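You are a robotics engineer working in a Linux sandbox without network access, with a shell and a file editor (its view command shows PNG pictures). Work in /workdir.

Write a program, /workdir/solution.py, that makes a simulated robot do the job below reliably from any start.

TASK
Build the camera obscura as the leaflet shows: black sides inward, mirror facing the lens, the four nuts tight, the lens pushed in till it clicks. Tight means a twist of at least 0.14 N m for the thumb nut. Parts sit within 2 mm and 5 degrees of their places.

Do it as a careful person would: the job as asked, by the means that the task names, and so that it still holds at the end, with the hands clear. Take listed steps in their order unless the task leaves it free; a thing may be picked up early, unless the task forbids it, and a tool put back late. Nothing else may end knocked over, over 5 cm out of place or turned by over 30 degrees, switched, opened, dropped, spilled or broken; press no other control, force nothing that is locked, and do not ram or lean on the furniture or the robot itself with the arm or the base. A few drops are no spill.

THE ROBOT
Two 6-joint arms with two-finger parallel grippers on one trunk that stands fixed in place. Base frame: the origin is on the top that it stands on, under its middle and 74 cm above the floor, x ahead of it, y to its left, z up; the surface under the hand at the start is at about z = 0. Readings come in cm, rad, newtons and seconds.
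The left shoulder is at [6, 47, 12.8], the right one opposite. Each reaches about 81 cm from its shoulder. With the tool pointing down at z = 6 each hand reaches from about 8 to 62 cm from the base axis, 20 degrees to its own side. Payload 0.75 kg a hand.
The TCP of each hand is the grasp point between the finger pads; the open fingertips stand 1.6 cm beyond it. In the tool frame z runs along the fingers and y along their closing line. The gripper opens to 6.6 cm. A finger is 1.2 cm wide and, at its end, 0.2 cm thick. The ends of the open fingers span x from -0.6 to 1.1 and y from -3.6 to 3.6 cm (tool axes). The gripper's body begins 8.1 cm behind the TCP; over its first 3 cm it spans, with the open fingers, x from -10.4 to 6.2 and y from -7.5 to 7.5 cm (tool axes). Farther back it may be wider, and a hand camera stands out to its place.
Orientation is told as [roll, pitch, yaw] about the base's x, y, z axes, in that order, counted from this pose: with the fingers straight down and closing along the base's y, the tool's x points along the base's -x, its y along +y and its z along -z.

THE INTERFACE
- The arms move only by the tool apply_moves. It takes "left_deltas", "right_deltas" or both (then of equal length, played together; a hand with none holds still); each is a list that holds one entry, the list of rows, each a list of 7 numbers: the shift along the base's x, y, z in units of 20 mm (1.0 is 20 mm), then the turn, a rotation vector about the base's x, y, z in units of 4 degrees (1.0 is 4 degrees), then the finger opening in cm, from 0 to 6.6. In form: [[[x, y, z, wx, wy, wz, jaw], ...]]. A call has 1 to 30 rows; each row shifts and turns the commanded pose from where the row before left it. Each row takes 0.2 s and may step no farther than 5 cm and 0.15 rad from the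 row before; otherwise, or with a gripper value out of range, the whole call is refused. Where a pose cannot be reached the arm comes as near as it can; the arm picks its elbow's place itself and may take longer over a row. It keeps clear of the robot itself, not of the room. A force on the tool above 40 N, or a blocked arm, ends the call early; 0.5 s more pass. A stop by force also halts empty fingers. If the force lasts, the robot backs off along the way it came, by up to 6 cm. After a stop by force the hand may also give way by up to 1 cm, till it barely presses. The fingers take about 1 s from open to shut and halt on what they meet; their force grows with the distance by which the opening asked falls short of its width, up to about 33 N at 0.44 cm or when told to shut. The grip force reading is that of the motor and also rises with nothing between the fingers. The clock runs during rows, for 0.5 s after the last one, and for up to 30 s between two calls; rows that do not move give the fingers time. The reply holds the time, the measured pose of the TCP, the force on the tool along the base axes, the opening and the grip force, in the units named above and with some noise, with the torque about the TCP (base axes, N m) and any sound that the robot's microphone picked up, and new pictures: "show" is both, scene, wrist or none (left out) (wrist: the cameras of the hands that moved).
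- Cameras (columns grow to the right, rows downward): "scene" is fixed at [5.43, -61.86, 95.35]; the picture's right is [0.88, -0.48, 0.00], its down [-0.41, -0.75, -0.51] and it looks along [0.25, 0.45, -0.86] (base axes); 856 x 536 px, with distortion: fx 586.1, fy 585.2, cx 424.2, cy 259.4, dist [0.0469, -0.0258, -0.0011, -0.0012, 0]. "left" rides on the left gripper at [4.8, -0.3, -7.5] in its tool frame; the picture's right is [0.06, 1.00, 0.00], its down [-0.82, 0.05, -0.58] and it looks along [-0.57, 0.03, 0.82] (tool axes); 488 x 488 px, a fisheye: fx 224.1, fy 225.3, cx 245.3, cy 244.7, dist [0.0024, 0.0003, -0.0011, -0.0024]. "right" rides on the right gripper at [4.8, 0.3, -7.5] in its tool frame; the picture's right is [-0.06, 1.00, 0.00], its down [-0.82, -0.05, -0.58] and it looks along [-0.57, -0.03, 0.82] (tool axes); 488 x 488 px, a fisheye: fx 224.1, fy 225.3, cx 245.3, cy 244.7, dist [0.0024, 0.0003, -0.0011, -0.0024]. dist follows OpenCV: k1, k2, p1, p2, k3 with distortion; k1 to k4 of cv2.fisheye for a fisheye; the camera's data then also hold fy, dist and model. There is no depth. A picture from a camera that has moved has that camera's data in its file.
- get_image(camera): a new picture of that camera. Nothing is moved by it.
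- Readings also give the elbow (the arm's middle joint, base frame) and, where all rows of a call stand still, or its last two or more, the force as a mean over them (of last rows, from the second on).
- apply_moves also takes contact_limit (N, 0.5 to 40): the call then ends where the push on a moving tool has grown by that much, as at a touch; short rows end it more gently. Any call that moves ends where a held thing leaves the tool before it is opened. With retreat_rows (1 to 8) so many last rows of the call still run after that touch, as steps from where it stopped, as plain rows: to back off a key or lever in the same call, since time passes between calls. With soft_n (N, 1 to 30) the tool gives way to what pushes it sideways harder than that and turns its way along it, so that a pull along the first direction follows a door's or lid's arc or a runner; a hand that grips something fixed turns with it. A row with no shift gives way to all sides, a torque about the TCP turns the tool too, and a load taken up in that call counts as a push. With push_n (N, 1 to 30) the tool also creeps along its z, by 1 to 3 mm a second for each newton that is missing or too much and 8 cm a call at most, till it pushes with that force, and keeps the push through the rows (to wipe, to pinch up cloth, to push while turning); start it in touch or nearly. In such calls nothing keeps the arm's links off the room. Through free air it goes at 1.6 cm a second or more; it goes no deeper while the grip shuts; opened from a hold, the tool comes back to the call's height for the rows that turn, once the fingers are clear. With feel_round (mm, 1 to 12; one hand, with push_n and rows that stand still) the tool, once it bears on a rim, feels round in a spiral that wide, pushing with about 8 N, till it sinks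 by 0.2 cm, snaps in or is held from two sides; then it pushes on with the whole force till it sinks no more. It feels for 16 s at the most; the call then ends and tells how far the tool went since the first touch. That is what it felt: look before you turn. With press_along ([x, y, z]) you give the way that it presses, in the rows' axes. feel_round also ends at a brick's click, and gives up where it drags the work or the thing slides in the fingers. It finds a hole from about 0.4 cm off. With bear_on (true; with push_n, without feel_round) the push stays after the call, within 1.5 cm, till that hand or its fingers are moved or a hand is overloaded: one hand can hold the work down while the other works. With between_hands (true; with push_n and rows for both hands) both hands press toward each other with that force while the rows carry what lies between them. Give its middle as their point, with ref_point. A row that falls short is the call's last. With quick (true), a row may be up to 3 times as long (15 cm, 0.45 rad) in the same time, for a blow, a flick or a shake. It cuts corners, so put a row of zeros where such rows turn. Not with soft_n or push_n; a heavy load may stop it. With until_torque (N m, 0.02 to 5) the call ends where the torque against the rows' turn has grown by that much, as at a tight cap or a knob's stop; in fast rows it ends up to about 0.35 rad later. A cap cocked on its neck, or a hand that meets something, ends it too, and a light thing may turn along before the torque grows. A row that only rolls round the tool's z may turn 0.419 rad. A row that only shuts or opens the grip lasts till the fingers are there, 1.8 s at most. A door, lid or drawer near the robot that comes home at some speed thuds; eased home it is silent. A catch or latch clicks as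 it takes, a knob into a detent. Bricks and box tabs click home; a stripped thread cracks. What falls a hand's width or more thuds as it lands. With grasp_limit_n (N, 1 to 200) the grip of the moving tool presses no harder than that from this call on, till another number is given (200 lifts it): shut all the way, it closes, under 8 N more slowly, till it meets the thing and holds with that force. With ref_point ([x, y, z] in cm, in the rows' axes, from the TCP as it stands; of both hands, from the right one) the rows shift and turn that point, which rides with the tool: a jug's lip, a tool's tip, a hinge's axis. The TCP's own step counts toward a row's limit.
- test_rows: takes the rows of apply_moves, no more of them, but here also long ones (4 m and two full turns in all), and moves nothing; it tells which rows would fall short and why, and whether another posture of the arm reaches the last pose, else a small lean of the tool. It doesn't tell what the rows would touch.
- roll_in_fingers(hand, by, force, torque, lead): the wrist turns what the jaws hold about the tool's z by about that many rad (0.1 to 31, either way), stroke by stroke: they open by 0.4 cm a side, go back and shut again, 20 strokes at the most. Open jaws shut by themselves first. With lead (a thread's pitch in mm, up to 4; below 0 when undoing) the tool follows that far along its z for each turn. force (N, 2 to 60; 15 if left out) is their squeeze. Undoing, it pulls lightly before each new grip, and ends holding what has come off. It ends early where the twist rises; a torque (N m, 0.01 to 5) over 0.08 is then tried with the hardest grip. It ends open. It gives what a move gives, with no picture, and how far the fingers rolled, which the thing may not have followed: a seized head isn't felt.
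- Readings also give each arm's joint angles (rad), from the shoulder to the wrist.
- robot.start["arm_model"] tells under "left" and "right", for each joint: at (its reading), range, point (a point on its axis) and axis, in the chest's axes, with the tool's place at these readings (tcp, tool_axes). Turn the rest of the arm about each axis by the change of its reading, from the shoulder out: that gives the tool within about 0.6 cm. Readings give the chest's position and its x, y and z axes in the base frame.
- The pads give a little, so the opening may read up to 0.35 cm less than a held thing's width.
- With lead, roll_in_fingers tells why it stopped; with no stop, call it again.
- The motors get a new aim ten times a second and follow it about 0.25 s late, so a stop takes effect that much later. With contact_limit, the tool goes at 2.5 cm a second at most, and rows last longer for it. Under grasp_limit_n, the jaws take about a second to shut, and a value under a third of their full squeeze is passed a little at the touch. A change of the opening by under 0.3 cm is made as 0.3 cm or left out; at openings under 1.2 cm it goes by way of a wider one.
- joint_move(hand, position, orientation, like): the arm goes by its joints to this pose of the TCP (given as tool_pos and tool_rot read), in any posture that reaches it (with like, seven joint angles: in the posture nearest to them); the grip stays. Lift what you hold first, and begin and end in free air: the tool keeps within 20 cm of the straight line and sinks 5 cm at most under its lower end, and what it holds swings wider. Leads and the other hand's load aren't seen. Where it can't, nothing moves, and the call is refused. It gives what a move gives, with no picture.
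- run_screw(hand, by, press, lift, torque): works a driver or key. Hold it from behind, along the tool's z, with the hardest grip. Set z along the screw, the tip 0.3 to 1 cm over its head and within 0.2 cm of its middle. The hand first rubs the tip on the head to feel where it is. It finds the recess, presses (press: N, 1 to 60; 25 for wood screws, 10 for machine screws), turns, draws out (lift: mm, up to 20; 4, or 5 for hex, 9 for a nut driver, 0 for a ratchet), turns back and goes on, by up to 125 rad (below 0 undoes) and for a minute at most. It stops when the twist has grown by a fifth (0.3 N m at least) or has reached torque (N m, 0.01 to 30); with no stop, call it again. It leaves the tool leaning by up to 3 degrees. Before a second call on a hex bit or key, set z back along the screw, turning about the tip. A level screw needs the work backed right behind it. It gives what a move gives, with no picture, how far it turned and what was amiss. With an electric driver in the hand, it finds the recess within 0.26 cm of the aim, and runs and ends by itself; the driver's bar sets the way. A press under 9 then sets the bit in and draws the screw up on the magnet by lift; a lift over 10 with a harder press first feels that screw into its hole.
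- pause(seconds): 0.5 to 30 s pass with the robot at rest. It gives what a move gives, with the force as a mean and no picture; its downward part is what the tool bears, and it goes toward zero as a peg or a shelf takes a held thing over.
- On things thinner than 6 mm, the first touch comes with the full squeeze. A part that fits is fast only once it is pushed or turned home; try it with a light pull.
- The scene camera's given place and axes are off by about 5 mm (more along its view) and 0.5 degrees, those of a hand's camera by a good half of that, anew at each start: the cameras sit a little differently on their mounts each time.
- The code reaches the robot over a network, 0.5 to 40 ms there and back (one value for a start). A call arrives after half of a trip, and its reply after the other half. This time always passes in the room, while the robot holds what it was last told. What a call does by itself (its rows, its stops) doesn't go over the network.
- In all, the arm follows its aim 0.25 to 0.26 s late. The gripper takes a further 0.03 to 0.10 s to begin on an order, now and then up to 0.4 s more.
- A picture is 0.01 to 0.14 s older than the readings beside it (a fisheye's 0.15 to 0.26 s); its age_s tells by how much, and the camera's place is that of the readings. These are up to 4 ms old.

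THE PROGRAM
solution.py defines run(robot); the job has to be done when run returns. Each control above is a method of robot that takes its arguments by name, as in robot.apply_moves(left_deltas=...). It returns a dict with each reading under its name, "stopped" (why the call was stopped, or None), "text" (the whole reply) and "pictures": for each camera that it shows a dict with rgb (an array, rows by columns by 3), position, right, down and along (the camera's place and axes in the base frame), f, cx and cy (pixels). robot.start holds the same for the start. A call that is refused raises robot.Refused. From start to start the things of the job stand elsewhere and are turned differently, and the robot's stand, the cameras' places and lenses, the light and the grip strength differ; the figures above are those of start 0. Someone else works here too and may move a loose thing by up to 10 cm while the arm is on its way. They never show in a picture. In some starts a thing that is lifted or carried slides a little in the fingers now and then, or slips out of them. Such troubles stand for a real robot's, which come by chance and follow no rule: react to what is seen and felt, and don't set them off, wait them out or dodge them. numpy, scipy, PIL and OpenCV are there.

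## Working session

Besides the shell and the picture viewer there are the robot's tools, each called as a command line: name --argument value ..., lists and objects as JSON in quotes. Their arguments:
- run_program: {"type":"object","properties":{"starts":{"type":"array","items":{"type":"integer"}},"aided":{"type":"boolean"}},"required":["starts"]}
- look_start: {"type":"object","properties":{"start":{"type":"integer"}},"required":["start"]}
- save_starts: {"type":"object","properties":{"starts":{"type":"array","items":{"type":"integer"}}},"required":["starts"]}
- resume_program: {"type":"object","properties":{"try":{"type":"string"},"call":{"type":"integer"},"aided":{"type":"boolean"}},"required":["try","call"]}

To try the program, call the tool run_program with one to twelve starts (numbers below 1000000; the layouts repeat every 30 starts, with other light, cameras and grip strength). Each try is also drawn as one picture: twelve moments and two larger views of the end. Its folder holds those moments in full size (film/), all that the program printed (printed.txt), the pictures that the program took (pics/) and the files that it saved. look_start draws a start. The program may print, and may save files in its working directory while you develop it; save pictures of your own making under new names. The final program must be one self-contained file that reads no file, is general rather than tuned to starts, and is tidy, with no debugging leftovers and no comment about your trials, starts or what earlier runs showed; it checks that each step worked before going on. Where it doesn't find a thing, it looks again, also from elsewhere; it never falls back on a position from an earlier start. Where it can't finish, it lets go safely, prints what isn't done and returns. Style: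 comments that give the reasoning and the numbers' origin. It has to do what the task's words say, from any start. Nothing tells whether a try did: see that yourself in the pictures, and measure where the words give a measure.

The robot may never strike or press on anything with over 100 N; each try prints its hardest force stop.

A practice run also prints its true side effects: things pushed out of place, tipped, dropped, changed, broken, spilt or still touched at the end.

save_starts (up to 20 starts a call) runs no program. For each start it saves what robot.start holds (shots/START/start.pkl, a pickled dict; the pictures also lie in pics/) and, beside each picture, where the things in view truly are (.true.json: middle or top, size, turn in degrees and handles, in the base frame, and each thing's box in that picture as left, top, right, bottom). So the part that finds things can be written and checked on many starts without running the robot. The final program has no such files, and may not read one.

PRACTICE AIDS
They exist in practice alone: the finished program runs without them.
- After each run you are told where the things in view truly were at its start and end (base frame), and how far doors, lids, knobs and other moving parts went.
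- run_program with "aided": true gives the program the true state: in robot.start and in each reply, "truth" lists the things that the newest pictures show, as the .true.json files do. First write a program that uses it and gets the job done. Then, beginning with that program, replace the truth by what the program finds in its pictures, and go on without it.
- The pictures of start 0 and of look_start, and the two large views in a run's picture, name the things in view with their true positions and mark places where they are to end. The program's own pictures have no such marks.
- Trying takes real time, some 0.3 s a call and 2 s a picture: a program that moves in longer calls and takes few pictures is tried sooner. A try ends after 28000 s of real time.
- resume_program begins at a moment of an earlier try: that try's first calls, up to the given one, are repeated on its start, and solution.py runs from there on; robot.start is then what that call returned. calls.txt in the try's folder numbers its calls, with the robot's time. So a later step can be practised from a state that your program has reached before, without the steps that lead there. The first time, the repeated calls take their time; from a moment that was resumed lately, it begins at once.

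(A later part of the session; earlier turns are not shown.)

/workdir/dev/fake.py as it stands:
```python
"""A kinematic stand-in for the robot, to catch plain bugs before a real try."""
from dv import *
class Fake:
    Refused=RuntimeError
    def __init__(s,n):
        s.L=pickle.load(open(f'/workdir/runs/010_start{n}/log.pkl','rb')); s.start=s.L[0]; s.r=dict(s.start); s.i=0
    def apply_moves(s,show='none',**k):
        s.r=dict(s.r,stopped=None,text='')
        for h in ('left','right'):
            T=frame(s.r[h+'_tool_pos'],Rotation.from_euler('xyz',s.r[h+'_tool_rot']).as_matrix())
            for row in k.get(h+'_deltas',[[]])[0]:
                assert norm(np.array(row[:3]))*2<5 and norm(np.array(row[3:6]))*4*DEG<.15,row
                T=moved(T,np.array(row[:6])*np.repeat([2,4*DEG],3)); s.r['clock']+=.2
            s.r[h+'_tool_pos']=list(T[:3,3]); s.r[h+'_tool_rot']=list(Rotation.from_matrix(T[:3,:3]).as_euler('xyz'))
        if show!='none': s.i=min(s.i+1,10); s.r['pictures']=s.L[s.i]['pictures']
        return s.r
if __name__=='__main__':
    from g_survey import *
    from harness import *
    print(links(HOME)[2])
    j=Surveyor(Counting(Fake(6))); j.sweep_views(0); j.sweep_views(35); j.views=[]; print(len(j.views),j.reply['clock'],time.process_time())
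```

```bash
cd /workdir; cat src/e_find.py
```

```text
from d_vision import *

# ---------------------------------------------------------------- finding things

CELL = .5  # the search grid, cm
EDGE = ANY + 1
# How well what is seen (columns: table, wood, brass, black, pale, an edge) suits what is expected (rows).
SUITS = np.array([[1, 0, 0, 0, .6, 0], [0, 1, .5, .5, 0, 0], [0, .4, 1, .2, 0, 0], [0, .3, .1, 1, 0, 0], [.4, 0, 0, 0, 1, 0],
                  [0, 1, .5, 1, 0, 0], [.7, .6, .8, .7, .8, 0], [0, 0, 0, 0, 0, 1]], np.float32)
ON_TABLE = np.array([3, 3, .03, .002, .002, .5])  # how far a thing on the table may shift and turn in a fit
IN_STAND = np.array([3, 3, .05, .03, .004, .5])  # a panel can lean in its slot


def ramp(value, low, high):
    return np.clip((value - low) / (high - low), 0, 1)


def stuff_seen(view):
    """For each pixel, how much it looks like table, wood, brass, black, pale glass and an edge."""
    def hues(colour):
        return np.log(colour[..., 0] / colour[..., 1]), np.log(colour[..., 1] / colour[..., 2]), colour[..., 1]

    colour = (cv2.GaussianBlur(view.rgb.astype(np.float32), (0, 0), .6) + 4) / (view.white + 4)
    # The lamps differ in colour, so the table's own tint is followed across the picture.
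    red, yellow, light = hues(colour[::8, ::8])
    plain = ((np.abs(red) < .1) & (np.abs(yellow) < .2) & (light > .6)).astype(np.float32)
    tint = (cv2.GaussianBlur(colour[::8, ::8] * plain[..., None], (0, 0), 6) + .01) / (cv2.GaussianBlur(plain, (0, 0), 6) + .01)[..., None]
    red, yellow, light = hues(colour / cv2.resize(tint, colour.shape[:2]))
    brass = ramp(yellow - red, .08, .25) * ramp(yellow, .15, .3)
    wood = ramp(red, .08, .18) * (1 - brass)
    black = ramp(light, .48, .33) * (1 - brass - wood)
    pale = ramp(yellow, -.04, -.1) * ramp(light, .7, .85) * (1 - brass - wood)
    edge = ramp(cv2.morphologyEx(np.log(light), cv2.MORPH_GRADIENT, np.ones((5, 5))), .12, .4)
    return np.stack([1 - wood - brass - black - pale, wood, brass, black, pale, edge], -1)


def apart(a, b):
    return norm(a.middle - b.middle) > (5 if a.name == b.name == "stand" else 1.5) and clearance([a], [b], 0) > -.3


class Search:
    """Finds things in a few views. What is found, or known beforehand, is left out of later searches."""

    def __init__(self, views, known):
        self.views, self.known, self.doubts = views, [], []
        self.stuff = {view: (stuff_seen(view) * 255).astype(np.uint8) for view in views}
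        self.rays = {view: view.rays(COARSE).astype(np.float32) for view in views}
        self.unexplained = {view: view.shows(COARSE) for view in views}
        for view in views:
            self.hide(view, [view.hand, *view.robot])
        self.add(*known)

    def hide(self, view, things):
        covered = (cast(things, view.eye, self.rays[view])[3] >= 0).reshape(163, 163).astype(np.uint8)
        self.unexplained[view] &= cv2.dilate(covered, np.ones((3, 3))).ravel() == 0

    def add(self, *things):
        self.known += things
        for view in self.views:
            self.hide(view, things)

    def layer(self, xs, ys, z):
        """For each stuff, how well the points at this height suit it, over all views that see them."""
        points = np.stack(np.broadcast_arrays(xs[None], ys[:, None], z), -1).astype(np.float32)
        total = np.tile(np.float32([.12, .03, .03, .03, .03, .03]), (*points.shape[:2], 1))
        for view in self.views:
            near = (30 / norm(points - view.eye)) ** 2
            some = near > .25
            pixels = np.clip(view.project(points[some]) + .5, 0, 487).astype(int)
            weight = near[some] * self.unexplained[view][pixels[:, 1] // 3 * 163 + pixels[:, 0] // 3] / 255
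            total[some] += self.stuff[view][pixels[:, 1], pixels[:, 0]] * weight[:, None]
        return (total / total[..., :5].sum(2, keepdims=True)) @ SUITS.T

    def table(self):
        """The middle and the half sizes of the table, whose two ends lie otherwise from start to start."""
        ys = np.arange(50., 80)
        ends = [side * ys[np.argmax(np.r_[np.median(self.layer(np.arange(15., 50), side * ys, 0)[..., TABLE], 1)[:-1] < .5, True])] for side in (1, -1)]
        return (TABLE_MIDDLE, np.mean(ends)), (TABLE_HALF, np.ptp(ends) / 2 - 2)

    def guesses(self, kind, middle, half, count):
        """The likeliest places and turns for a thing of this kind in that rectangle, from slices through its shape."""
        pad = kind.pad
        xs, ys = [np.arange(-int(h / CELL) - pad, int(h / CELL) + pad + 1) * CELL + m for m, h in zip(middle, half)]
        score = np.zeros((len(kind.yaws), len(ys), len(xs)), np.float32)
        for z, stencils in kind.stencils.items():
            suits = cv2.split(self.layer(xs, ys, z))
            for number, stuff, stencil in stencils:
                score[number] += cv2.filter2D(suits[stuff], -1, stencil)
        score, found = score[:, pad:-pad, pad:-pad], []
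        for _ in range(count):
            k, j, i = np.unravel_index(score.argmax(), score.shape)
            found.append((score[k, j, i], flat(xs[pad + i], ys[pad + j], kind.yaws[k])))
            score[np.abs(wrap(kind.yaws - kind.yaws[k])) < .4, max(j - 4, 0):j + 5, max(i - 4, 0):i + 5] = 0
        return found

    def cover(self, thing, view):
        """Over the unexplained pixels that the thing would cover: their number, how they suit it, and how the table."""
        _, _, stuff, which = cast([thing], view.eye, self.rays[view])
        some = (which == 0) & self.unexplained[view]
        x, y = COARSE[some].astype(int).T
        seen = self.stuff[view][y, x] / 255
        return np.array([some.sum(), (seen * SUITS[stuff[some]]).sum(), seen[:, TABLE].sum()])

    def judge(self, part):
        """Fits a guess to the edges in its best views. Gives how well it then suits them (0 to 1), and how much it explains."""
        covers = {view: self.cover(part, view)[0] for view in self.views if norm(part.middle - view.eye) < 55}
        views = [view for view in sorted(covers, key=covers.get)[-6:] if covers[view] > 8]
        edges = adjust(views, {part: part.kind.play}, self.known + part.support(), (6, 4, 2.5, 1.5))
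        count, suited, bare = sum([self.cover(part, view) for view in views], np.array([1, 0, 0]))
        part.marks = agreement(edges), suited / count  # dev
        return (2 * agreement(edges) + suited / count) / 3, suited - bare

    def find(self, kinds, tipped, least):
        """One part for each entry of kinds, as far as they earn at least that mark. Kinds that look alike compete for what is seen."""
        judged, found, wanted = [], [], [kind.name for kind in kinds]
        poses = [pose for kind in dict.fromkeys(kinds) for pose in [kind] + TIPPED[kind.name] * tipped]
        for kind in poses:
            for score, T in self.guesses(kind, *self.table, kind.tries * wanted.count(kind.name) + 2):
                parts = [Part(kind, T @ about(2, turned) @ kind.rest) for turned in kind.turns if score > .45]
                judged += [(*self.judge(part), part) for part in parts]
                for part in parts: part.score = score  # dev
        for mark, _, part in sorted(judged, key=lambda entry: -entry[0] * (entry[1] if len(poses) > 1 else 1)):
            whole = [part, *part.support()]
            if part.name in wanted and all(apart(thing, other) for thing in whole for other in self.known):
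                if mark > least:
                    found.append(part)
                    wanted.remove(part.name)
                    self.add(*whole)
                else:
                    self.doubts.append((mark, part))
        self.judged = judged  # dev
        return found

    def riddles(self, kinds, fixed, visited):
        """Places that are worth a closer look: the best doubtful guesses for these kinds, and those that look least like bare table."""
        xs, ys = [np.arange(m - h + 2, m + h - 2, CELL) for m, h in zip(*self.table)]
        points = np.stack(np.broadcast_arrays(xs[None], ys[:, None], .7), -1)
        odd = self.layer(xs, ys, .7) @ (np.eye(EDGE + 1)[EDGE] - np.eye(EDGE + 1)[TABLE]) + 1
        for thing in self.known + fixed:
            odd[thing.shape.distance(at(inv(thing.T), points.reshape(-1, 3))).reshape(odd.shape) < 1.5] = 0
        names = {kind.name for kind in kinds}
        odd, found = cv2.GaussianBlur(odd, (0, 0), 1.5), []
        for mark, part in self.doubts:
            odd += mark * (part.name in names) * (norm(points[..., :2] - part.middle[:2]) < .5)
        for _ in range(min(len(kinds), 3) + 1):
            for point in visited + found:
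                odd[norm(points[..., :2] - point[:2]) < 7] = 0
            found.append(points[np.unravel_index(odd.argmax(), odd.shape)] + [0, 0, 2])
        return found


class Part(Thing):
    def __init__(self, kind, T):
        super().__init__(kind.shape, T, kind.name)
        self.become(kind, T)
        self.grooves = np.zeros(4)  # of a post: the evidence so far for each quarter turn

    def become(self, kind, T):
        """It now lies at T, in the pose of that kind."""
        self.kind, self.T, self.pivot = kind, T, frame(axes=kind.rest[:3, :3].T)

    def support(self):
        """The stand or cradle that it comes in."""
        return [Thing(self.kind.stand, flat(*self.T[:2, 3], yaw_of(self.T)), "stand")] if self.kind.stand else []


class Kind:
    """A kind of part in one pose: its shape, the heights at which slices tell it best, and the turn after which these look the same.

    turns are those that only its edges or faces tell apart; height is where it rests in its stand.
    """

    def __init__(self, name, shape, slices, period=360, turns=(0,), count=1, stand=None, height=0, play=ON_TABLE, tries=4,
                 edges=False, tipped=None):
        self.name, self.shape, self.slices, self.turns, self.count = name, shape, slices, np.multiply(turns, DEG), count
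        self.stand, self.rest, self.play, self.tries, self.edges = stand, shift(z=height), play, tries, edges
        if tipped is not None:
            self.rest = shift(*-at(tipped, shape.middle)[:2], -lowest(Thing(shape, tipped))) @ tipped
        self.yaws = np.arange(0, period, min(30, 5 * max(1, round(12 / shape.radius)))) * DEG
        self.pad = int((norm(at(self.rest, shape.skin)[:, :2]).max() + 2.2) / CELL)

    def stencils(self):
        """For each slice, turn and stuff: where that stuff belongs. The part, its upper edges and the table round it count alike."""
        grid = np.stack(np.meshgrid(*[np.arange(-self.pad, self.pad + 1) * CELL] * 2), -1).reshape(-1, 2)
        wires = self.shape.skin[self.shape.distance(self.shape.skin + .1 * self.rest[2, :3]) > .03]
        stencils = {z: [] for z in self.slices}
        for number, yaw in enumerate(self.yaws):
            masks = []
            for z in self.slices:
                points = at(inv(about(2, yaw) @ self.rest), np.c_[grid, np.full(len(grid), z)])
                distance, stuff = np.full(len(grid), np.inf), np.full(len(grid), -1)
                for solid in self.shape.solids:
                    gap = solid.distance(points)
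                    distance, stuff = np.minimum(distance, gap), np.where(gap < .1, np.ravel(solid.stuff)[0], stuff)
                stuff[(distance > .6) & (distance < 1.7)] = TABLE
                if self.edges:
                    stuff[norm(points[:, None] - wires).min(1) < .36] = EDGE
                masks += [(z, one, stuff == one) for one in np.unique(stuff[stuff >= 0])]
            groups = [one if one in (TABLE, EDGE) else WOOD for _, one, _ in masks]
            for (z, one, mask), group in zip(masks, groups):
                total = len(set(groups)) * sum(other.sum() for (_, _, other), its in zip(masks, groups) if its == group)
                stencils[z].append((number, one, (mask / total).reshape(2 * self.pad + 1, -1).astype(np.float32)))
        return stencils


PANELS = dict(period=180, turns=(0, 180), stand=STAND, height=.8, play=IN_STAND, tries=3, edges=True)
KINDS = {kind.name: kind for kind in (
    Kind("base", BASE, (FLOOR,)),
    Kind("top plate", PLATE, (.75,), period=180, turns=(0, 180), tries=2),
    Kind("side panel", SIDE, (7.3, 8.35), count=2, **PANELS),
    Kind("lens board", BOARD, (7.3, 8.35), **PANELS),
    Kind("end panel", END, (7.3, 8.35), **PANELS),
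    Kind("hood", HOOD, (1.8, 4.8)),
    Kind("mirror block", MIRROR, (.85, 2.6, 4.4, 6.1), tries=6, edges=True),
    Kind("lens", LENS, (2.55, 3.55), stand=CRADLE, height=2.55, play=np.array([3, 3, .05, .001, .005, .5]), tries=8),
    Kind("screen", SCREEN, (.75, 1.35), period=90, edges=True),
    Kind("post", POST, (2, 7.5), period=90, count=4),
    Kind("nut", NUT, (.8,), period=1, count=4, tries=2))}
QUARTER = np.pi / 2
# The other poses in which a part can lie on the table, once it has fallen or been put down.
TIPPED = {name: [] for name in KINDS} | {
    "post": [Kind("post", POST, (2.1,), 180, (0, 180), tipped=about(1, QUARTER) @ about(2, roll)) for roll in (0, 2 * QUARTER)],
    "mirror block": [Kind("mirror block", MIRROR, slices, edges=True, tipped=tipped) for slices, tipped in (
        ((2.7, 5.3), about(0, QUARTER)), ((2.7, 5.3), about(0, -QUARTER)), ((.85, 2.6, 4.4), about(1, QUARTER)),
        ((.85, 2.2, 3.6), about(1, -135.5 * DEG)))],
    "nut": [Kind("nut", NUT, (1, 1.6), 180, tipped=about(1, -QUARTER))],
    "lens": [Kind("lens", LENS, (1.9, 2.9), tries=8, tipped=about(1, 1.5 * DEG)),
             Kind("lens", LENS, (2, 4.6), 1, tipped=about(1, -QUARTER)), Kind("lens", LENS, (2, 3.4), 1, tipped=about(1, QUARTER))]}
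PRINT = Kind("leaflet", DRAWINGS, DRAWN_AT)
PRINT.yaws = np.arange(-20, 21, 2) * DEG  # it faces the robot
# Large, clear things are sought first; each line's kinds are sought together.
FAMILIES = [["base"], ["top plate"], ["hood"], ["lens"], ["post"], ["side panel", "lens board", "end panel"], ["screen"], ["mirror block"], ["nut"]]
TABLE_MIDDLE, TABLE_HALF = 32, 39.5  # along x, from its near edge to the wall


def sight_base(view):
    """The base as this one picture shows it, in the camera's own axes, however wrongly that is placed; or None."""
    kind = KINDS["base"]
    # Within about 40 degrees of straight down, the camera's unknown tilt hardly changes how the base looks.
    score, T = Search([view], []).guesses(kind, view.eye[:2], (26, 26), 1)[0]
    fits = []
    for half_turn in (EYE, about(2, np.pi)) if score > .66 else ():
        base = Part(kind, T @ half_turn)
        edges = adjust([view], {base: np.array([2, 2, 2, .08, .08, .1])}, [], (12, 9, 6, 4, 2.5, 1.5))
        if edges and edges[0].strong.sum() > 200 and agreement(edges) > .55:
            fits.append((agreement(edges), inv(view.T) @ base.T))
    return max(fits, key=lambda fit: fit[0], default=(0, None))[1]


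def calibrate(views, sightings):
    """Finds the arms' errors that make all sightings of the base agree, and gives the base."""
    def alike(A, B):
        return norm(offset(A, B)[:3]) < 7 and norm(offset(A, B)[3:]) < 15 * DEG

    frames = [view.T @ T for view, T in sightings.items()]
    usual = max(frames, key=lambda A: sum(alike(A, B) for B in frames))
    base = Part(KINDS["base"], flat(*usual[:2, 3], yaw_of(usual)))
    good = [view for view, T in zip(sightings, frames) if alike(T, usual)]
    for view in good:  # each camera starts where it sees the base rightly; the fit shares that out among the joints
        view.slack = untwist(twist(view.slack) @ inv(view.T) @ base.T @ inv(sightings[view]))
        view.place()
    adjust(good, {base: ON_TABLE}, [], (6, 4, 3, 2, 1.5), calibrate=True)
    for view in views:
        view.place()
    return base
```

```bash
cd /workdir; cat dev/dbg.py | head -20; python dev/dbg.py 065_start115 377 389 4; grep -n "take side\|take end" -A9 runs/065_start115/log.txt | cut -c1-100 | grep -v bare | head -30; grep -n "PANEL\|SIDE\b\|BOARD\|TINT\|^END" src/c_shapes.py | cut -c1-220
```

```text
"""python dbg.py RUNDIR first last [per row]: montage of debug overlays by call number"""
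import sys,glob,cv2,u,numpy as np
d=sorted(glob.glob('/workdir/runs/'+sys.argv[1]+'*'),key=len)[0]; a,b=int(sys.argv[2]),int(sys.argv[3]); n=int(sys.argv[4]) if len(sys.argv)>4 else 4
fs=[f for f in sorted(glob.glob(d+'/dbg_*.png')) if a<=int(f[:-4].split('_')[-1])<=b]
cv2.imwrite('/workdir/a.png',u.grid([cv2.imread(f) for f in fs[:16]],n)); print(len(fs))
14
218:  take side panel left cost 0.0 lean 0 
219-   275 side p 0.51 mm [0.  0.3 0. ] deg [ 0.  -0.  -0.1]
221-   277 side p 0.29 mm [ 0.   0.6 -0. ] deg [-0.   0.  -0.1]
222-   277 side p 0.29 0.27 mm [ 0. -0.  0.] deg [-0.  0. -0.]
224-   279 side p 0.34 mm [-0.2  0.3  0.3] deg [-0.  -0.  -0.1]
225-   279 side p 0.34 0.34 mm [ 0.  -0.1  0.4] deg [-0. -0.  0.]
227-   279 at grasp off mm [-0.6  0.3 -1.3] deg [0.1 0.2 0.1] Fz -2.2 gap 2.43
--
251:  take side panel left cost 0.6 lean 15 
252-   309 side p 0.53 mm [-0.8  0.6 -0.2] deg [ 0. -0.  0.]
254-   311 side p 0.45 mm [0.1 0.3 0.1] deg [ 0.  -0.  -0.2]
256-   313 side p 0.35 mm [-0.5 -0.1  0.4] deg [-0.   0.  -0.1]
257-   313 side p 0.32 0.32 mm [ 0.   0.  -0.1] deg [ 0. -0.  0.]
259-   313 at grasp off mm [-0.3  0.6 -0.2] deg [-0.1 -0.2 -0.1] Fz -2.5 gap 2.4
260-   314 shut off mm [-0.2  0.5  0. ] deg [-0.1 -0.2 -0.1] Fz -0.3 gap 0.3
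--
283:  take end panel left cost 2.4 lean 30 
284-   342 end pa 0.73 mm [-0.   0.   0.1] deg [-0.  -0.   0.5]
286-   344 end pa 0.66 mm [-0.5 -0.4  0.4] deg [ 0.  -0.  -0.1]
288-   346 end pa 0.67 mm [-0.1 -0.   0.6] deg [ 0. -0.  0.]
290-   346 at grasp off mm [-1.5  0.1 -2. ] deg [ 0.3  0.5 -0.1] Fz -2.4 gap 2.4
291-   347 shut off mm [-1.  -0.6 -1.4] deg [ 0.   0.3 -0.2] Fz 0.6 gap 0.3
292-   353 build 0.50 0.49 mm [ 0.  -0.  -0.1] deg [-0. -0. -0.]
7:TINT = np.array([[1, 1, 1], [.62, .42, .36], [.75, .6, .25], [.2, .21, .25], [.95, 1, 1.15], [.15, .1, .08], [0, 0, 0]])
160:    return box(half, .2, (0, PANEL_HEIGHT), WOOD, face=((0, 1, 0), BLACK))
165:FLOOR, POCKET, ROD_TOP, PANEL_HEIGHT, BORE, WINDOW, KNOB = 1.8, 1.4, 11., 7.6, 3.8, 2., -3.65
173:SIDE, END = Shape(panel(6.55)), Shape(panel(3.65))
174:BOARD = Shape(panel(3.65), Rod((BORE, 0), 1.8, -1.2, -.2, BRASS, "y"), Rod((BORE, 0), 1.53, -1.205, .205, ANY, "y"))
```

View /workdir/a.png

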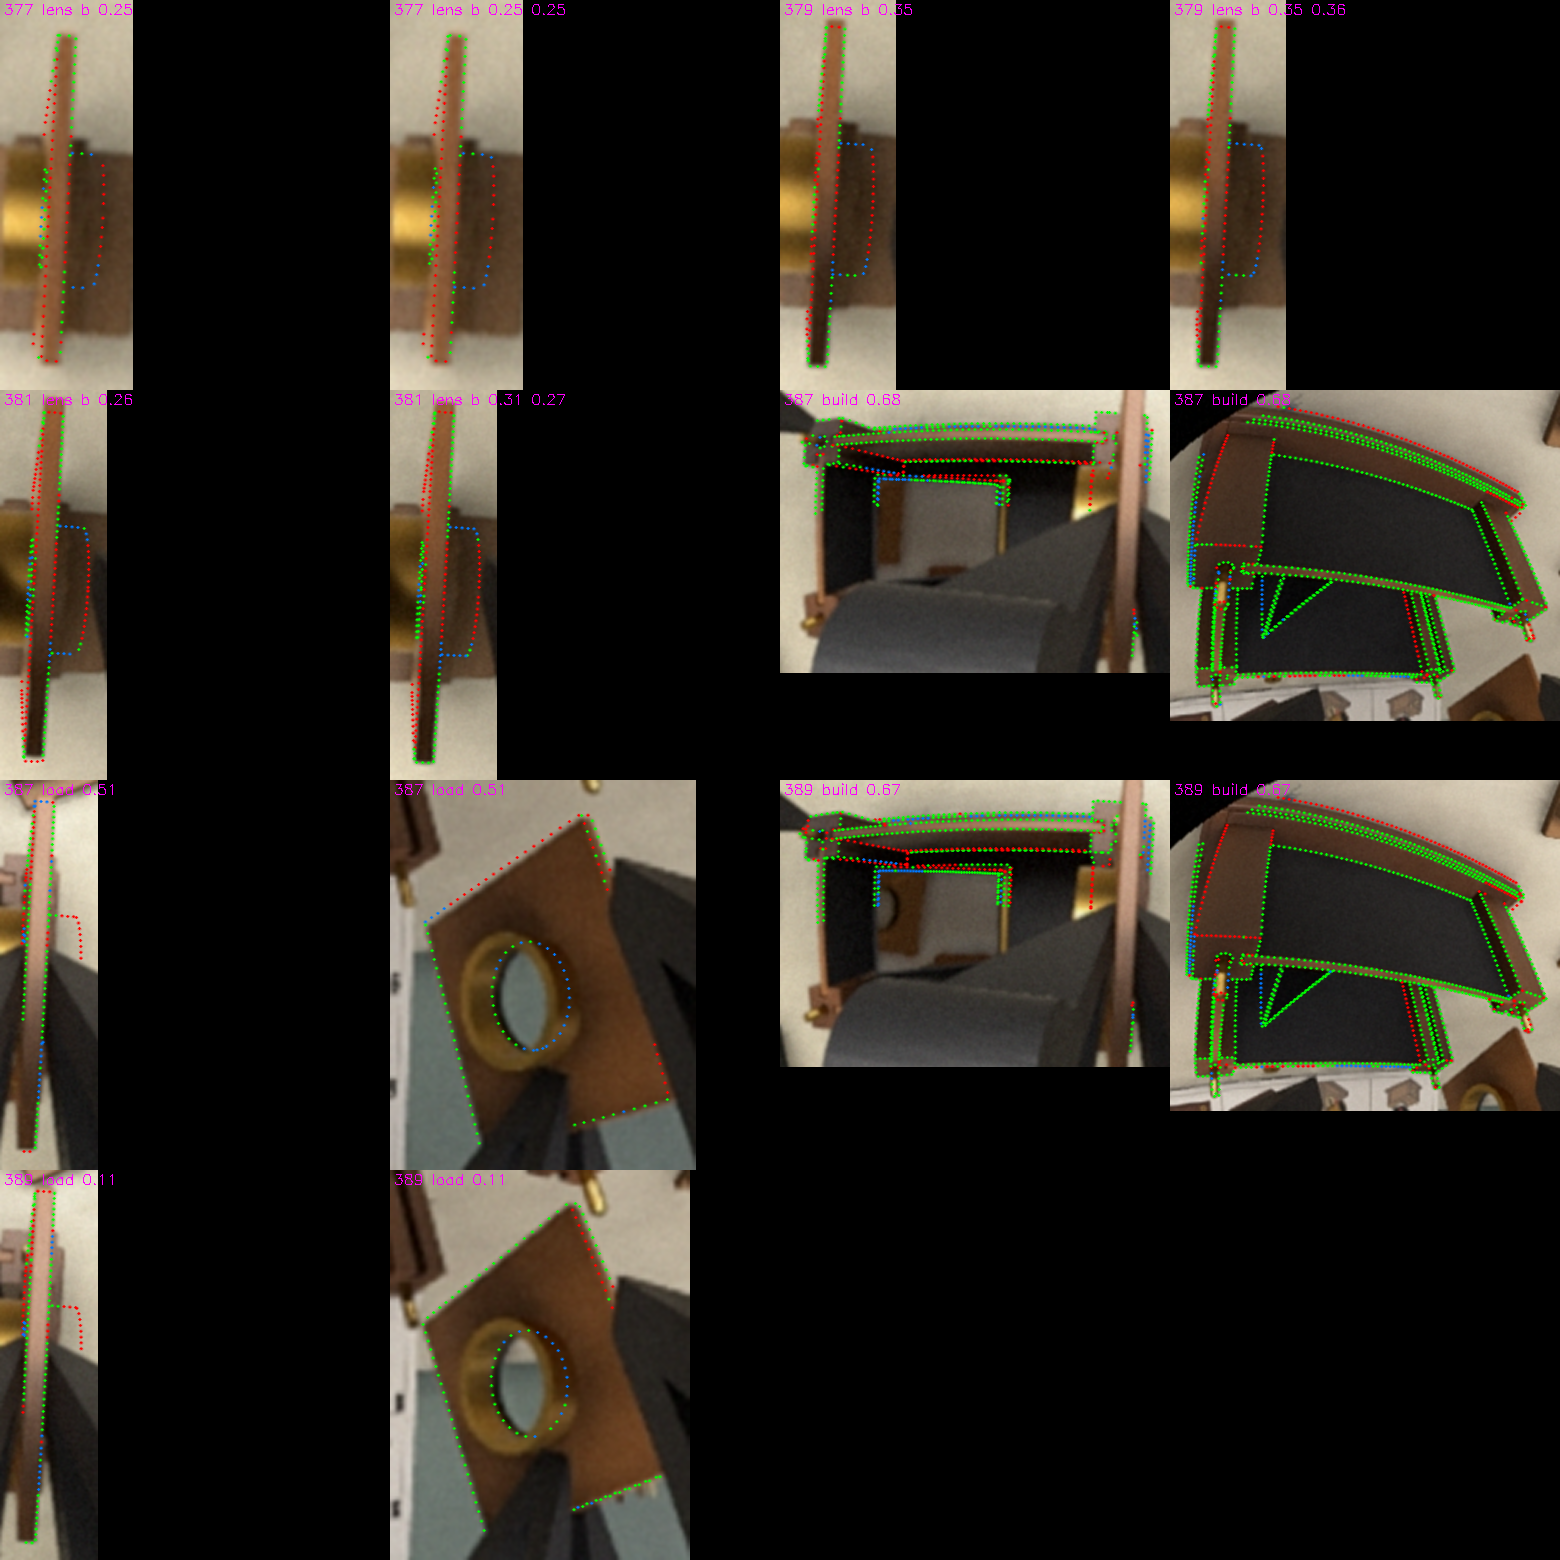

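```bash
cd /workdir; ls runs/065_start115/pics | head -5; cat runs/065_start115/pics/$(ls runs/065_start115/pics | grep json | sed -n 5p) | head -c 700; echo; grep -ln "pics/" dev/*.py; head -5 runs/065_start115/log.txt | cut -c1-200; head -8 runs/065_start115/calls.txt | cut -c1-150; grep -n "^def \|^class " dev/dv.py dev/fake.py dev/u.py; grep -h "def .*views" -A14 $(grep -ln "pics/" dev/*.py) | head -50
```

```text
000_left.json
000_left.png
000_right.json
000_right.png
000_scene.json
{"position": [27.69, -53.02, 33.09], "right": [0.5673, 0.819, 0.0864], "down": [0.7291, -0.5483, 0.4096], "along": [0.3829, -0.1694, -0.9082], "f": 224.1, "cx": 245.3, "cy": 244.7, "fy": 225.3, "dist": [0.0024, 0.0003, -0.0011, -0.0024], "model": "fisheye", "age_s": 0.165}
dev/dv.py
dev/p3.py
dev/parts.py
dev/t10.py
dev/t17.py
dev/t18.py
dev/t37.py
dev/t41.py
dev/tab.py
seek 0 32 missing ['nut', 'nut'] []
seek 0 32 missing ['nut', 'nut'] []
seek 1 38 missing [] [('nut', array([16., -4.,  1.]), (np.float64(0.564606762720624), np.float64(0.6444945747795477))), ('nut', array([13.,  4.,  1.]), (np.float64(0.5010842684914689), np.float64(0.50
[survey] call 32 t=165 cpu=62
site (26 4 -98) far 10 rough 16 exact 32 clear nut clear nut mi:r1/0/56 po:l0/0/69 po:l0/0/83 po:l1/15/58 po:l2/30/59 si:l0/0/67 si:l1/15/67 en:l2/30/54 le:l2/30/56 to:r1/30/62 nu:l1/0/86 nu:r1/0/66 n
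1 3.4 s apply_moves
2 6.1 s apply_moves
3 9.8 s apply_moves
4 12.6 s apply_moves
5 15.9 s apply_moves
6 21.1 s apply_moves
7 24.0 s apply_moves
8 27.0 s apply_moves
dev/dv.py:8:def survey(s,run='010'):
dev/dv.py:17:def truth(s):
dev/dv.py:29:def overlay(view,things,others=(),size=300,crop=True,pad=10,raw=False):
dev/fake.py:3:class Fake:
dev/u.py:2:def load(path):
dev/u.py:7:def projc(c,X):
dev/u.py:15:def axes(c): return np.stack([c['right'],c['down'],c['along']],1)
dev/u.py:16:def proj(c,P): return projc(c,(np.asarray(P,float)-c['position'])@axes(c))
dev/u.py:17:def planeview(c,o,u,v,w,h,s):
dev/u.py:22:def save(p,im): cv2.imwrite(p,np.ascontiguousarray(im[:,:,::-1]))
dev/u.py:23:def grid(ims,n):
dev/u.py:26:def lookat(c,P,half,size=400):
def views_of(run,job,last=999):
    views=[]; m0={}
    for f in sorted(glob.glob(f'/workdir/runs/{run}/pics/*.json')):
        n,name=os.path.basename(f)[:-5].split('_')
        if name=='scene' or int(n)>last: continue
        d=json.load(open(f)); arm=getattr(job,name)
        C=frame(d['position'],np.stack([d[k] for k in('right','down','along')],1))
        if name not in m0:
            s=pickle.load(open('/workdir/shots/0/start.pkl','rb')); m0[name]=Arm(name,s).mount
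        q=joint_angles(shift(*-arm.shoulder)@twist(untwist(C))@inv(m0[name]))
        arm.q,arm.gap=q,6.6; d['rgb']=cv2.imread(f[:-4]+'png')[...,::-1].copy()
        views.append(View(arm,d,job.fixed+arm_parts(arm,q)[:1])); views[-1].n=int(n)
    return views
if __name__=='__main__':
    job=load('/workdir/runs/058_start12/fail.pkl',None,J); views=views_of('058_start12',job)
```

```bash
cd /workdir; sed -n '/take screen/,$p' runs/065_start119/log.txt | sed -n '1,200p' | grep -n "scre\|build\|?\|load" | cut -c1-130 | head -60; python dev/dbg.py 065_start119 1043 1056 6
```

```text
1:  take screen right cost 1.5 lean 0 
2:   1009 screen 0.65 mm [-0.6  0.3  0.8] deg [-0.  0. -0.]
4:   1011 screen 0.68 mm [-0.2  0.1  0.3] deg [-0.   0.   0.1]
6:   1015 screen 0.71 mm [-0.2  0.3  0. ] deg [-0. -0.  0.]
10:   1021 build 0.12 0.14 mm [ 0.5 -0.1  0.5] deg [ 0.   0.  -0.1]
11:   1021 build 0.04 0.04 0.05 0.05 0.08 0.05 0.03 0.04 0.04 0.04 0.04 0.05 0.06 0.07 0.07 0.05 0.04 0.06 0.04 0.04 0.16 0.07 0.1
12:   1021 build 0.11 mm [0.8 0.3 0.3] deg [0.  0.  0.2]
13:   1021 build 0.11 mm [3.2 0.4 1.6] deg [ 0.   0.  -1.2]
14:   1021 load 0.15 mm [ 0.3  0.2 -0.7] deg [ 0.7 -1.3  0. ]
15:   1023 build 0.10 0.13 mm [0.5 0.1 0.1] deg [0.  0.  0.1]
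16:   1023 build 0.06 0.06 0.06 0.04 0.06 0.05 0.06 0.05 0.05 0.06 0.05 0.06 0.05 0.07 0.09 0.05 0.05 0.06 0.05 0.05 0.18 0.06 0.0
17:   1023 build 0.11 mm [ 0.3 -0.   0.4] deg [0.  0.  0.1]
18:   1023 build 0.11 mm [1.5 0.  0.4] deg [0.  0.  0.2]
19:   1023 load 0.00 mm [0. 0. 0.] deg [0. 0. 0.]
30:scre r 1 False  0.28 0.25 0.25 0.18 0.17 0.16 h 0.16 #1033
31:   1035 build 0.14 0.13 mm [-0.4  0.6  0.6] deg [-0.   0.   0.9]
32:   1035 build 0.03 0.04 0.05 0.05 0.09 0.05 0.06 0.07 0.04 0.05 0.05 0.08 0.06 0.07 0.12 0.05 0.04 0.06 0.05 0.05 0.06 0.06 0.0
33:   1035 build 0.14 mm [-0.2  0.4  0.6] deg [-0.   0.   0.5]
34:   1035 build 0.14 mm [-0.1  4.3  1.9] deg [-0.   0.   2.9]
35:   1035 load 0.24 mm [0.6 0.3 0.8] deg [ 1.3 -2.7 -0. ]
36:   1037 build 0.13 0.13 mm [ 0.1 -0.2  0. ] deg [-0.   0.  -0.3]
37:   1037 build 0.06 0.05 0.10 0.06 0.12 0.07 0.08 0.06 0.06 0.05 0.05 0.07 0.06 0.07 0.13 0.05 0.06 0.04 0.05 0.06 0.05 0.08 0.1
38:   1037 build 0.12 mm [-0.1 -0.2  0.3] deg [0.  0.  0.2]
39:   1037 build 0.12 mm [ 0.5 -1.1  0. ] deg [-0.   0.   0.3]
40:   1037 load 0.08 mm [0.3 0.2 0. ] deg [ 0.7 -1.3  0. ]
45:   1042 build 0.14 0.20 mm [ 4.8  2.5 -0. ] deg [ 0.  -0.  -0.2]
46:   1042 build 0.11 0.05 0.12 0.07 0.07 0.19 0.06 0.07 0.06 0.07 0.06 0.06 0.05 0.07 0.12 0.06 0.05 0.04 0.05 0.05 0.03 0.06 0.1
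47:   1042 build 0.21 mm [ 0. -0. -0.] deg [-0. -0. -0.]
48:   1042 build 0.21 mm [4.6 1.8 0.3] deg [-0.  -0.  -0.6]
49:   1042 load 0.16 mm [0.3 0.2 0.8] deg [ 0.7 -1.3  0. ]
50:scre r 4 True  0.01 seen 0.02/0.02 h 0.04 #1043
51:   1046 build 0.13 0.16 mm [-2.9  4.   0.3] deg [-0.   0.   0.8]
52:   1046 build 0.09 0.07 0.11 0.06 0.12 0.05 0.04 0.07 0.05 0.06 0.13 0.07 0.06 0.06 0.07 0.03 0.05 0.03 0.04 0.05 0.03 0.13 0.0
53:   1046 build 0.16 mm [ 0.  -0.1  0.1] deg [-0.  0.  0.]
54:   1046 build 0.16 mm [-3.4  3.8 -0.4] deg [-0.   0.   0.5]
55:   1046 screen 0.27 0.36 0.16 0.33 0.31 0.31 mm [0.2 1.5 3.9] deg [ 2.4 -5.9  0.2]
56:   1046 build 0.22 0.22 mm [-0. -0. -0.] deg [ 0.  -0.  -0.2]
57:   1046 build 0.24 0.10 0.12 0.16 0.14 0.21 0.07 0.07 0.16 0.11 0.24 0.06 0.08 0.07 0.07 0.09 0.06 0.04 0.06 0.06 0.10 0.07 0.0
58:   1046 build 0.22 mm [-0. -0. -0.] deg [ 0.  -0.  -0.1]
59:   1046 screen 0.47 0.53 0.41 0.54 0.41 0.46 mm [1.4 0.4 3.3] deg [-0.6 -7.5  0. ]
60: ?0.54 [ 0 -1  3] [-6  4  0] 0.5 t7
61:   1048 build 0.17 0.18 mm [-0.1 -0.   0.2] deg [-0.  0. -0.]
62:   1048 build 0.15 0.09 0.10 0.04 0.13 0.09 0.05 0.07 0.08 0.10 0.16 0.07 0.08 0.06 0.10 0.04 0.06 0.05 0.06 0.05 0.04 0.07 0.0
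63:   1048 build 0.17 mm [ 0.  -0.  -0.1] deg [-0.  0. -0.]
64:   1048 build 0.17 mm [ 0.2 -1.9 -0.1] deg [-0.  -0.   0.2]
65:   1048 screen 0.44 0.51 0.33 0.52 0.36 0.46 mm [0.8 0.7 3.4] deg [ 0.2 -7.4  0.1]
66: ?0.52 [1 0 3] [-7  3  0] 0.5 t7
67:   1050 build 0.17 0.17 mm [-0.   0.2 -0.1] deg [ 0.  -0.   0.1]
68:   1050 build 0.16 0.09 0.09 0.08 0.14 0.11 0.08 0.07 0.07 0.10 0.17 0.07 0.07 0.08 0.08 0.05 0.05 0.06 0.04 0.06 0.04 0.07 0.0
69:   1050 build 0.17 mm [-0.  0. -0.] deg [ 0.  -0.   0.1]
70:   1050 build 0.17 mm [-0.7  1.1 -0.6] deg [ 0. -0.  0.]
71:   1050 screen 0.44 0.50 0.36 0.51 0.39 0.45 mm [0.9 0.4 3.8] deg [-0.6 -7.7  0. ]
72: ?0.51 [0 0 4] [-6  4  0] 0.5 t7
73:   1052 build 0.17 0.17 mm [ 0.   0.  -0.1] deg [ 0.  -0.  -0.1]
74:   1052 build 0.15 0.08 0.10 0.08 0.13 0.11 0.07 0.07 0.07 0.08 0.11 0.07 0.07 0.07 0.11 0.05 0.05 0.06 0.05 0.05 0.05 0.08 0.0
75:   1052 build 0.36 mm [ 0.1 -0.1 -0.1] deg [ 0. -0. -0.]
76:   1052 build 0.36 mm [20.3  6.2 -1.5] deg [ 0.   0.  23.7]
77:   1052 screen 0.16 0.13 0.11 0.13 0.07 0.15 mm [-3.2 -1.6  1.4] deg [-0.3  0.6 -0.3]
78:   1052 build 0.23 0.27 mm [11.5 -6.8  1.2] deg [ 0.1 -0.  -0.8]
79:   1052 build 0.13 0.14 0.21 0.06 0.07 0.10 0.13 0.09 0.07 0.08 0.12 0.14 0.11 0.07 0.06 0.07 0.06 0.07 0.14 0.08 0.07 0.07 0.0
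62
```

View /workdir/a.png

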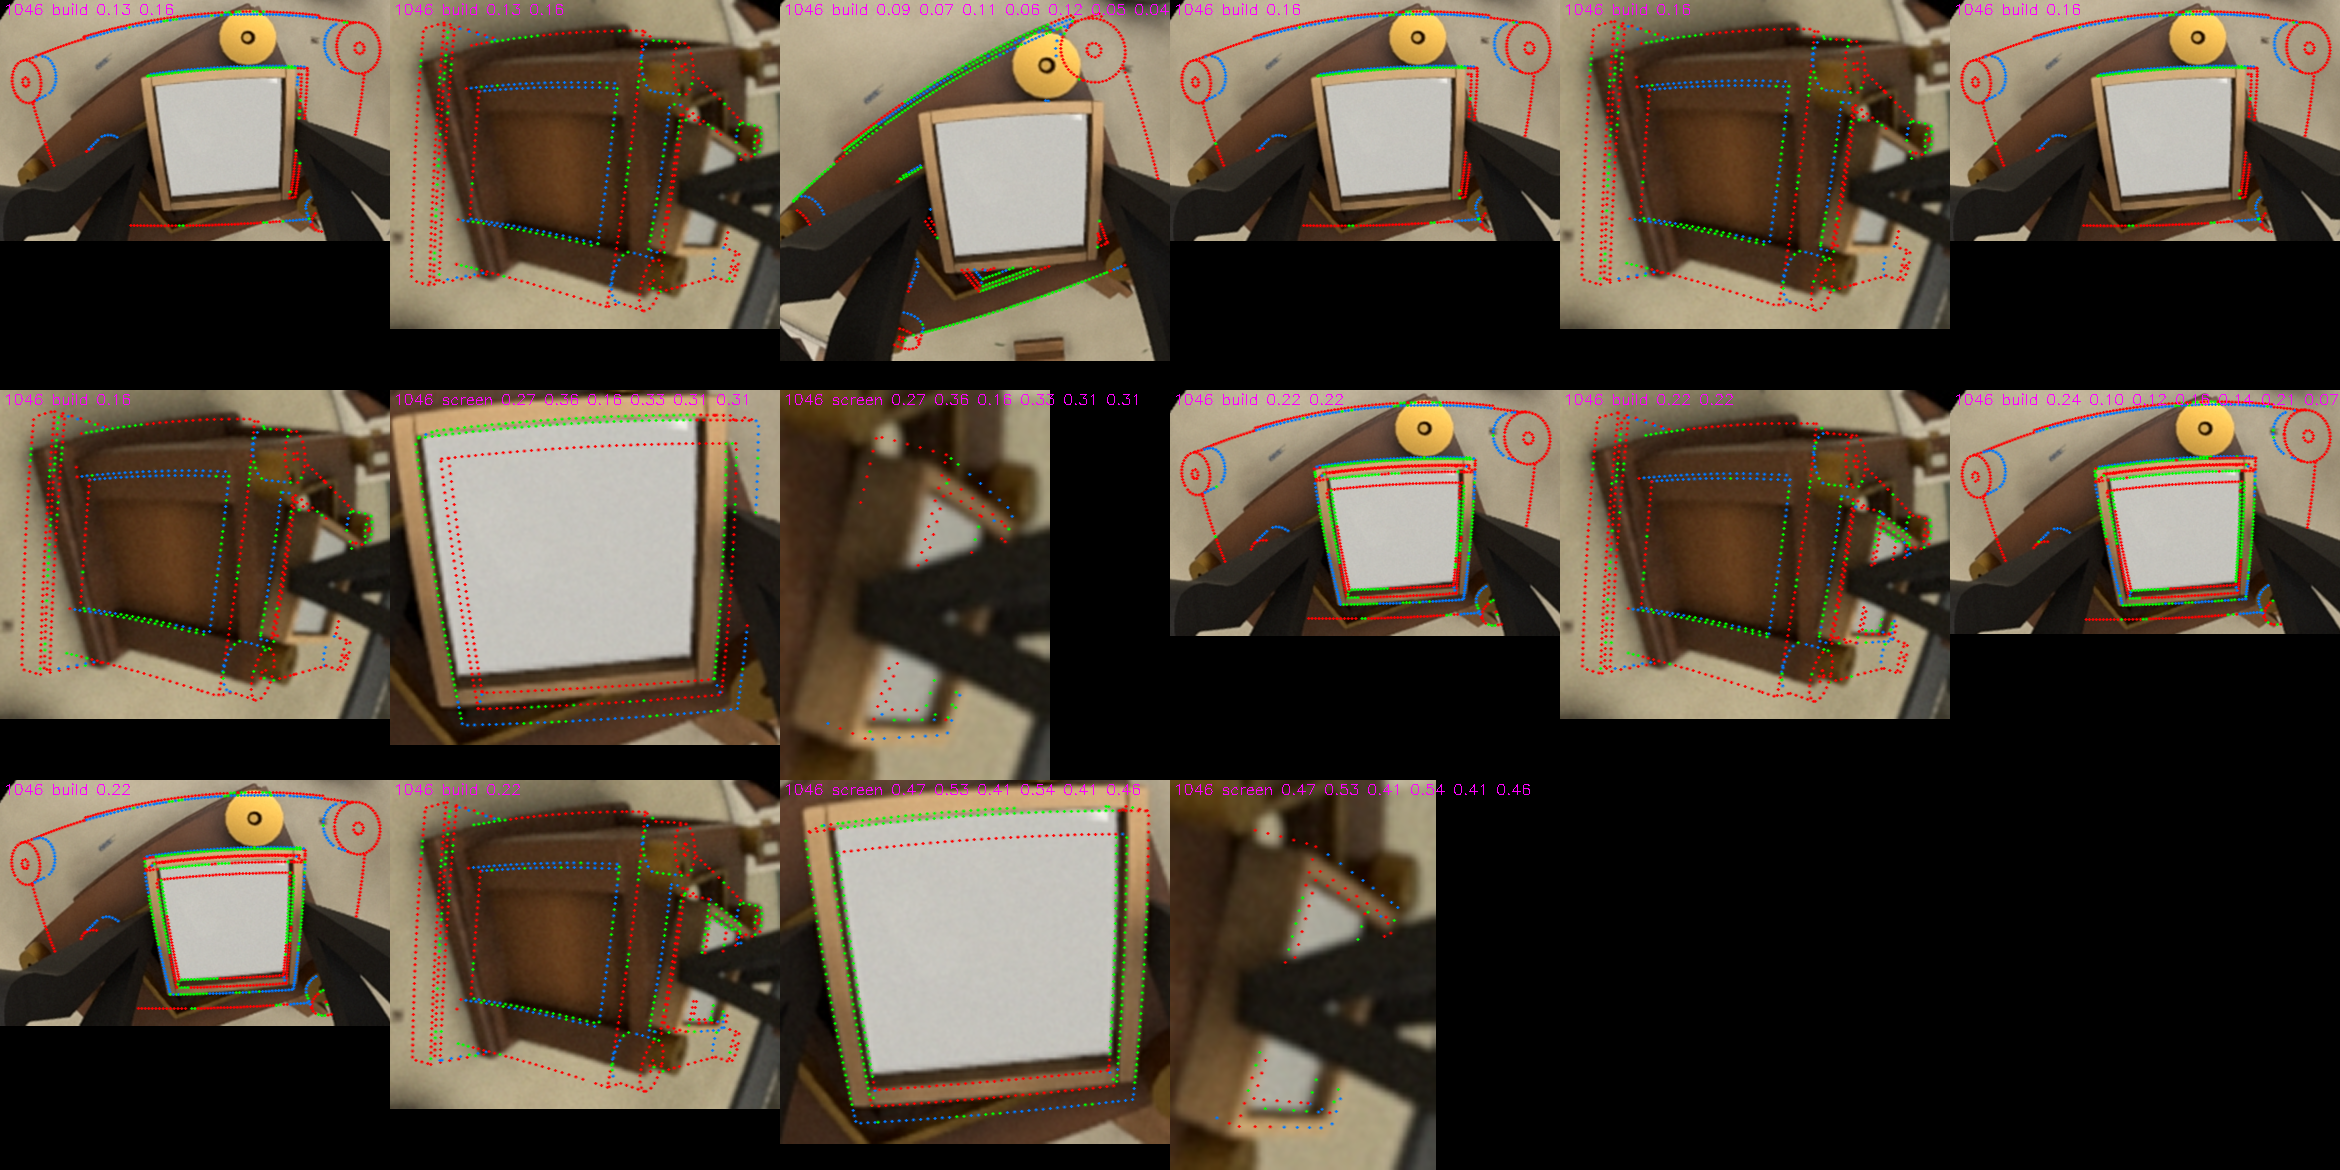

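```bash
cd /workdir; awk '/relay nut l/{f=1} f' runs/065_start119/log.txt | grep -v "nut in tool\|bare\|hover" | sed -n '1,62p' | cut -c1-165 | sed 's/off \[/[/; s/clock [0-9.]*//' | tail -46
```

```text
   roll -2.85 q5 -2.828 h -0.17 [-0.09 -2.9 ] T [-0.06, 0.07, 0.01] gap 3.23 grip 0.3 z (11.1, -25.0, 0)  
   932 nut 0.82 mm [-2.2  0.8 -0. ] deg [-0. -0.  0.]
   roll 2.85 q5 2.830 h -0.12 [ 1.95 -2.51] T [0.21, -0.02, 0.0] gap 2.01 grip 5.7 z (11.1, 16.0, 0)  
   roll -2.85 q5 -2.757 h -0.07 [-14.73  -7.59] T [-1.0, 0.84, -1.09] gap 3.13 grip 0.1 z (11.1, 38.0, 0)  
   939 nut 0.81 mm [-5.   3.3 -0. ] deg [ 0. -0.  0.]
   roll -2.85 q5 -2.835 h -0.02 [-3.23  2.38] T [-0.25, 0.46, -0.9] gap 3.16 grip 0.0 z (11.1, 39.0, 0)  
   947 nut 0.13 0.79 mm [ 5.8 18.5 -0. ] deg [ 0. -0.  0.]
   947 nut 0.79 mm [ 5.5 13.6 -0. ] deg [ 0. -0.  0.]
   roll -2.85 q5 -2.871 h 0.03 [ 2.75 -0.28] T [0.16, 0.06, -0.01] gap 3.16 grip 0.2 z (11.1, 38.0, 0)  
   955 nut 0.18 0.78 mm [11.4 13.7 -0. ] deg [ 0. -0. -0.]
   955 nut 0.78 mm [10.5 11.9 -0. ] deg [ 0. -0.  0.]
   roll 2.85 q5 2.832 h -0.14 [ 2.01 -3.79] T [0.15, 0.03, 0.03] gap 1.97 grip 3.8 z (11.0, 93.0, 0)  
   roll -2.85 q5 -2.839 h -0.14 [ 0.67 -4.72] T [0.11, 0.12, -0.04] gap 3.16 grip 0.1 z (11.0, 93.0, 0)  
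   964 nut 0.79 mm [0.9 0.8 0. ] deg [ 0. -0. -0.]
   roll 2.85 q5 2.831 h -0.11 [-0.31 -1.65] T [0.18, 0.05, 0.03] gap 2.01 grip 6.1 z (10.9, 137.0, 0)  
   roll -2.85 q5 -2.840 h -0.12 [-4.4  -4.65] T [0.09, 0.07, -0.02] gap 3.20 grip 0.1 z (10.9, 137.0, 0)  
   973 nut 0.73 mm [-0.4  2.9 -0. ] deg [ 0. -0.  0.]
   roll 2.85 q5 2.835 h -0.12 [ 0.5  -1.47] T [0.22, 0.03, 0.02] gap 2.01 grip 5.1 z (10.9, 179.0, 0)  
   roll -2.85 q5 -2.844 h -0.09 [-3.77 -4.37] T [0.01, -0.01, 0.06] gap 3.20 grip 0.1 z (10.9, 179.0, 0)  
   980 nut 0.79 mm [-1.  2.  0.] deg [0. 0. 0.]
   roll 2.85 q5 2.056 h -0.03 [ 2.63 -0.71] T [-0.12, -0.07, -0.07] gap 2.01 grip 11.6 z (10.8, -94.0, 0)  stopped in row 27 (left hand): the torque 
   roll 0.00 q5 -0.026 h 0.37 [0.3  4.24] T [-0.13, -0.08, -0.03] gap 3.23 grip 0.1 z (10.8, -94.0, 0)  
   989 nut 0.48 mm [-0.2  0.1 -0. ] deg [-0. -0.  0.]
   roll 0.06 q5 0.044 h -0.06 [-0.33  1.71] T [0.13, -0.05, 0.11] gap 1.94 grip 33.2 z (10.8, -96.0, 0)  
   roll 0.10 q5 0.083 h -0.06 [-0.27  1.7 ] T [0.13, -0.12, 0.19] gap 1.94 grip 33.1 z (10.8, -98.0, 0)  
   roll 0.14 q5 0.118 h -0.06 [-0.12  1.68] T [0.01, -0.15, 0.19] gap 1.94 grip 33.0 z (10.8, -100.0, 0)  
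   roll 0.18 q5 0.159 h -0.07 [-0.19  1.81] T [0.08, -0.11, 0.2] gap 1.94 grip 33.1 z (10.8, -101.0, 0)  
   roll 0.22 q5 0.198 h -0.07 [-0.13  1.87] T [0.23, 0.02, 0.19] gap 1.94 grip 33.1 z (10.8, -101.0, 0)  
nut l 1 True  0.30 tug 0.01 s5 T 19 19 20 19 h -0.08 #1002
   1007 build 0.13 0.11 mm [0.4 1.  0.4] deg [-0.  -0.   0.4]
   1007 build 0.12 0.10 0.10 0.08 0.11 0.09 0.09 0.12 0.08 0.10 0.09 0.08 0.13 0.09 0.11 0.09 0.07 0.11 0.08 0.09 0.08 0.08 0.14 0.10 0.25 mm [32.  11.1  0. ] deg [ 
   1007 build 0.14 mm [0.2 0.6 0.5] deg [-0.  -0.   0.1]
   1007 found 0.14 mm [ 2.  -0.6  1.1] deg [-0.  -0.   1.3]
[step6] call 1007 t=1908 cpu=281
  take screen right cost 1.5 lean 0 
   1009 screen 0.65 mm [-0.6  0.3  0.8] deg [-0.  0. -0.]
   1011 screen 0.68 mm [-0.2  0.1  0.3] deg [-0.   0.   0.1]
   1015 screen 0.71 mm [-0.2  0.3  0. ] deg [-0. -0.  0.]
   1015 at grasp off mm [-0.1 -0.  -0.6] deg [ 0.   0.3 -0. ] Fz -2.3 gap 6.6
   1016 shut off mm [-0.2  0.4 -0.5] deg [ 0.   0.3 -0. ] Fz 1.6 gap 5.68
   1021 build 0.12 0.14 mm [ 0.5 -0.1  0.5] deg [ 0.   0.  -0.1]
   1021 build 0.04 0.04 0.05 0.05 0.08 0.05 0.03 0.04 0.04 0.04 0.04 0.05 0.06 0.07 0.07 0.05 0.04 0.06 0.04 0.04 0.16 0.07 0.16 0.08 0.19 mm [26.8  7.7  3.1] deg [ 
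   1021 build 0.11 mm [0.8 0.3 0.3] deg [0.  0.  0.2]
   1021 build 0.11 mm [3.2 0.4 1.6] deg [ 0.   0.  -1.2]
   1021 load 0.15 mm [ 0.3  0.2 -0.7] deg [ 0.7 -1.3  0. ]
   1023 build 0.10 0.13 mm [0.5 0.1 0.1] deg [0.  0.  0.1]
```

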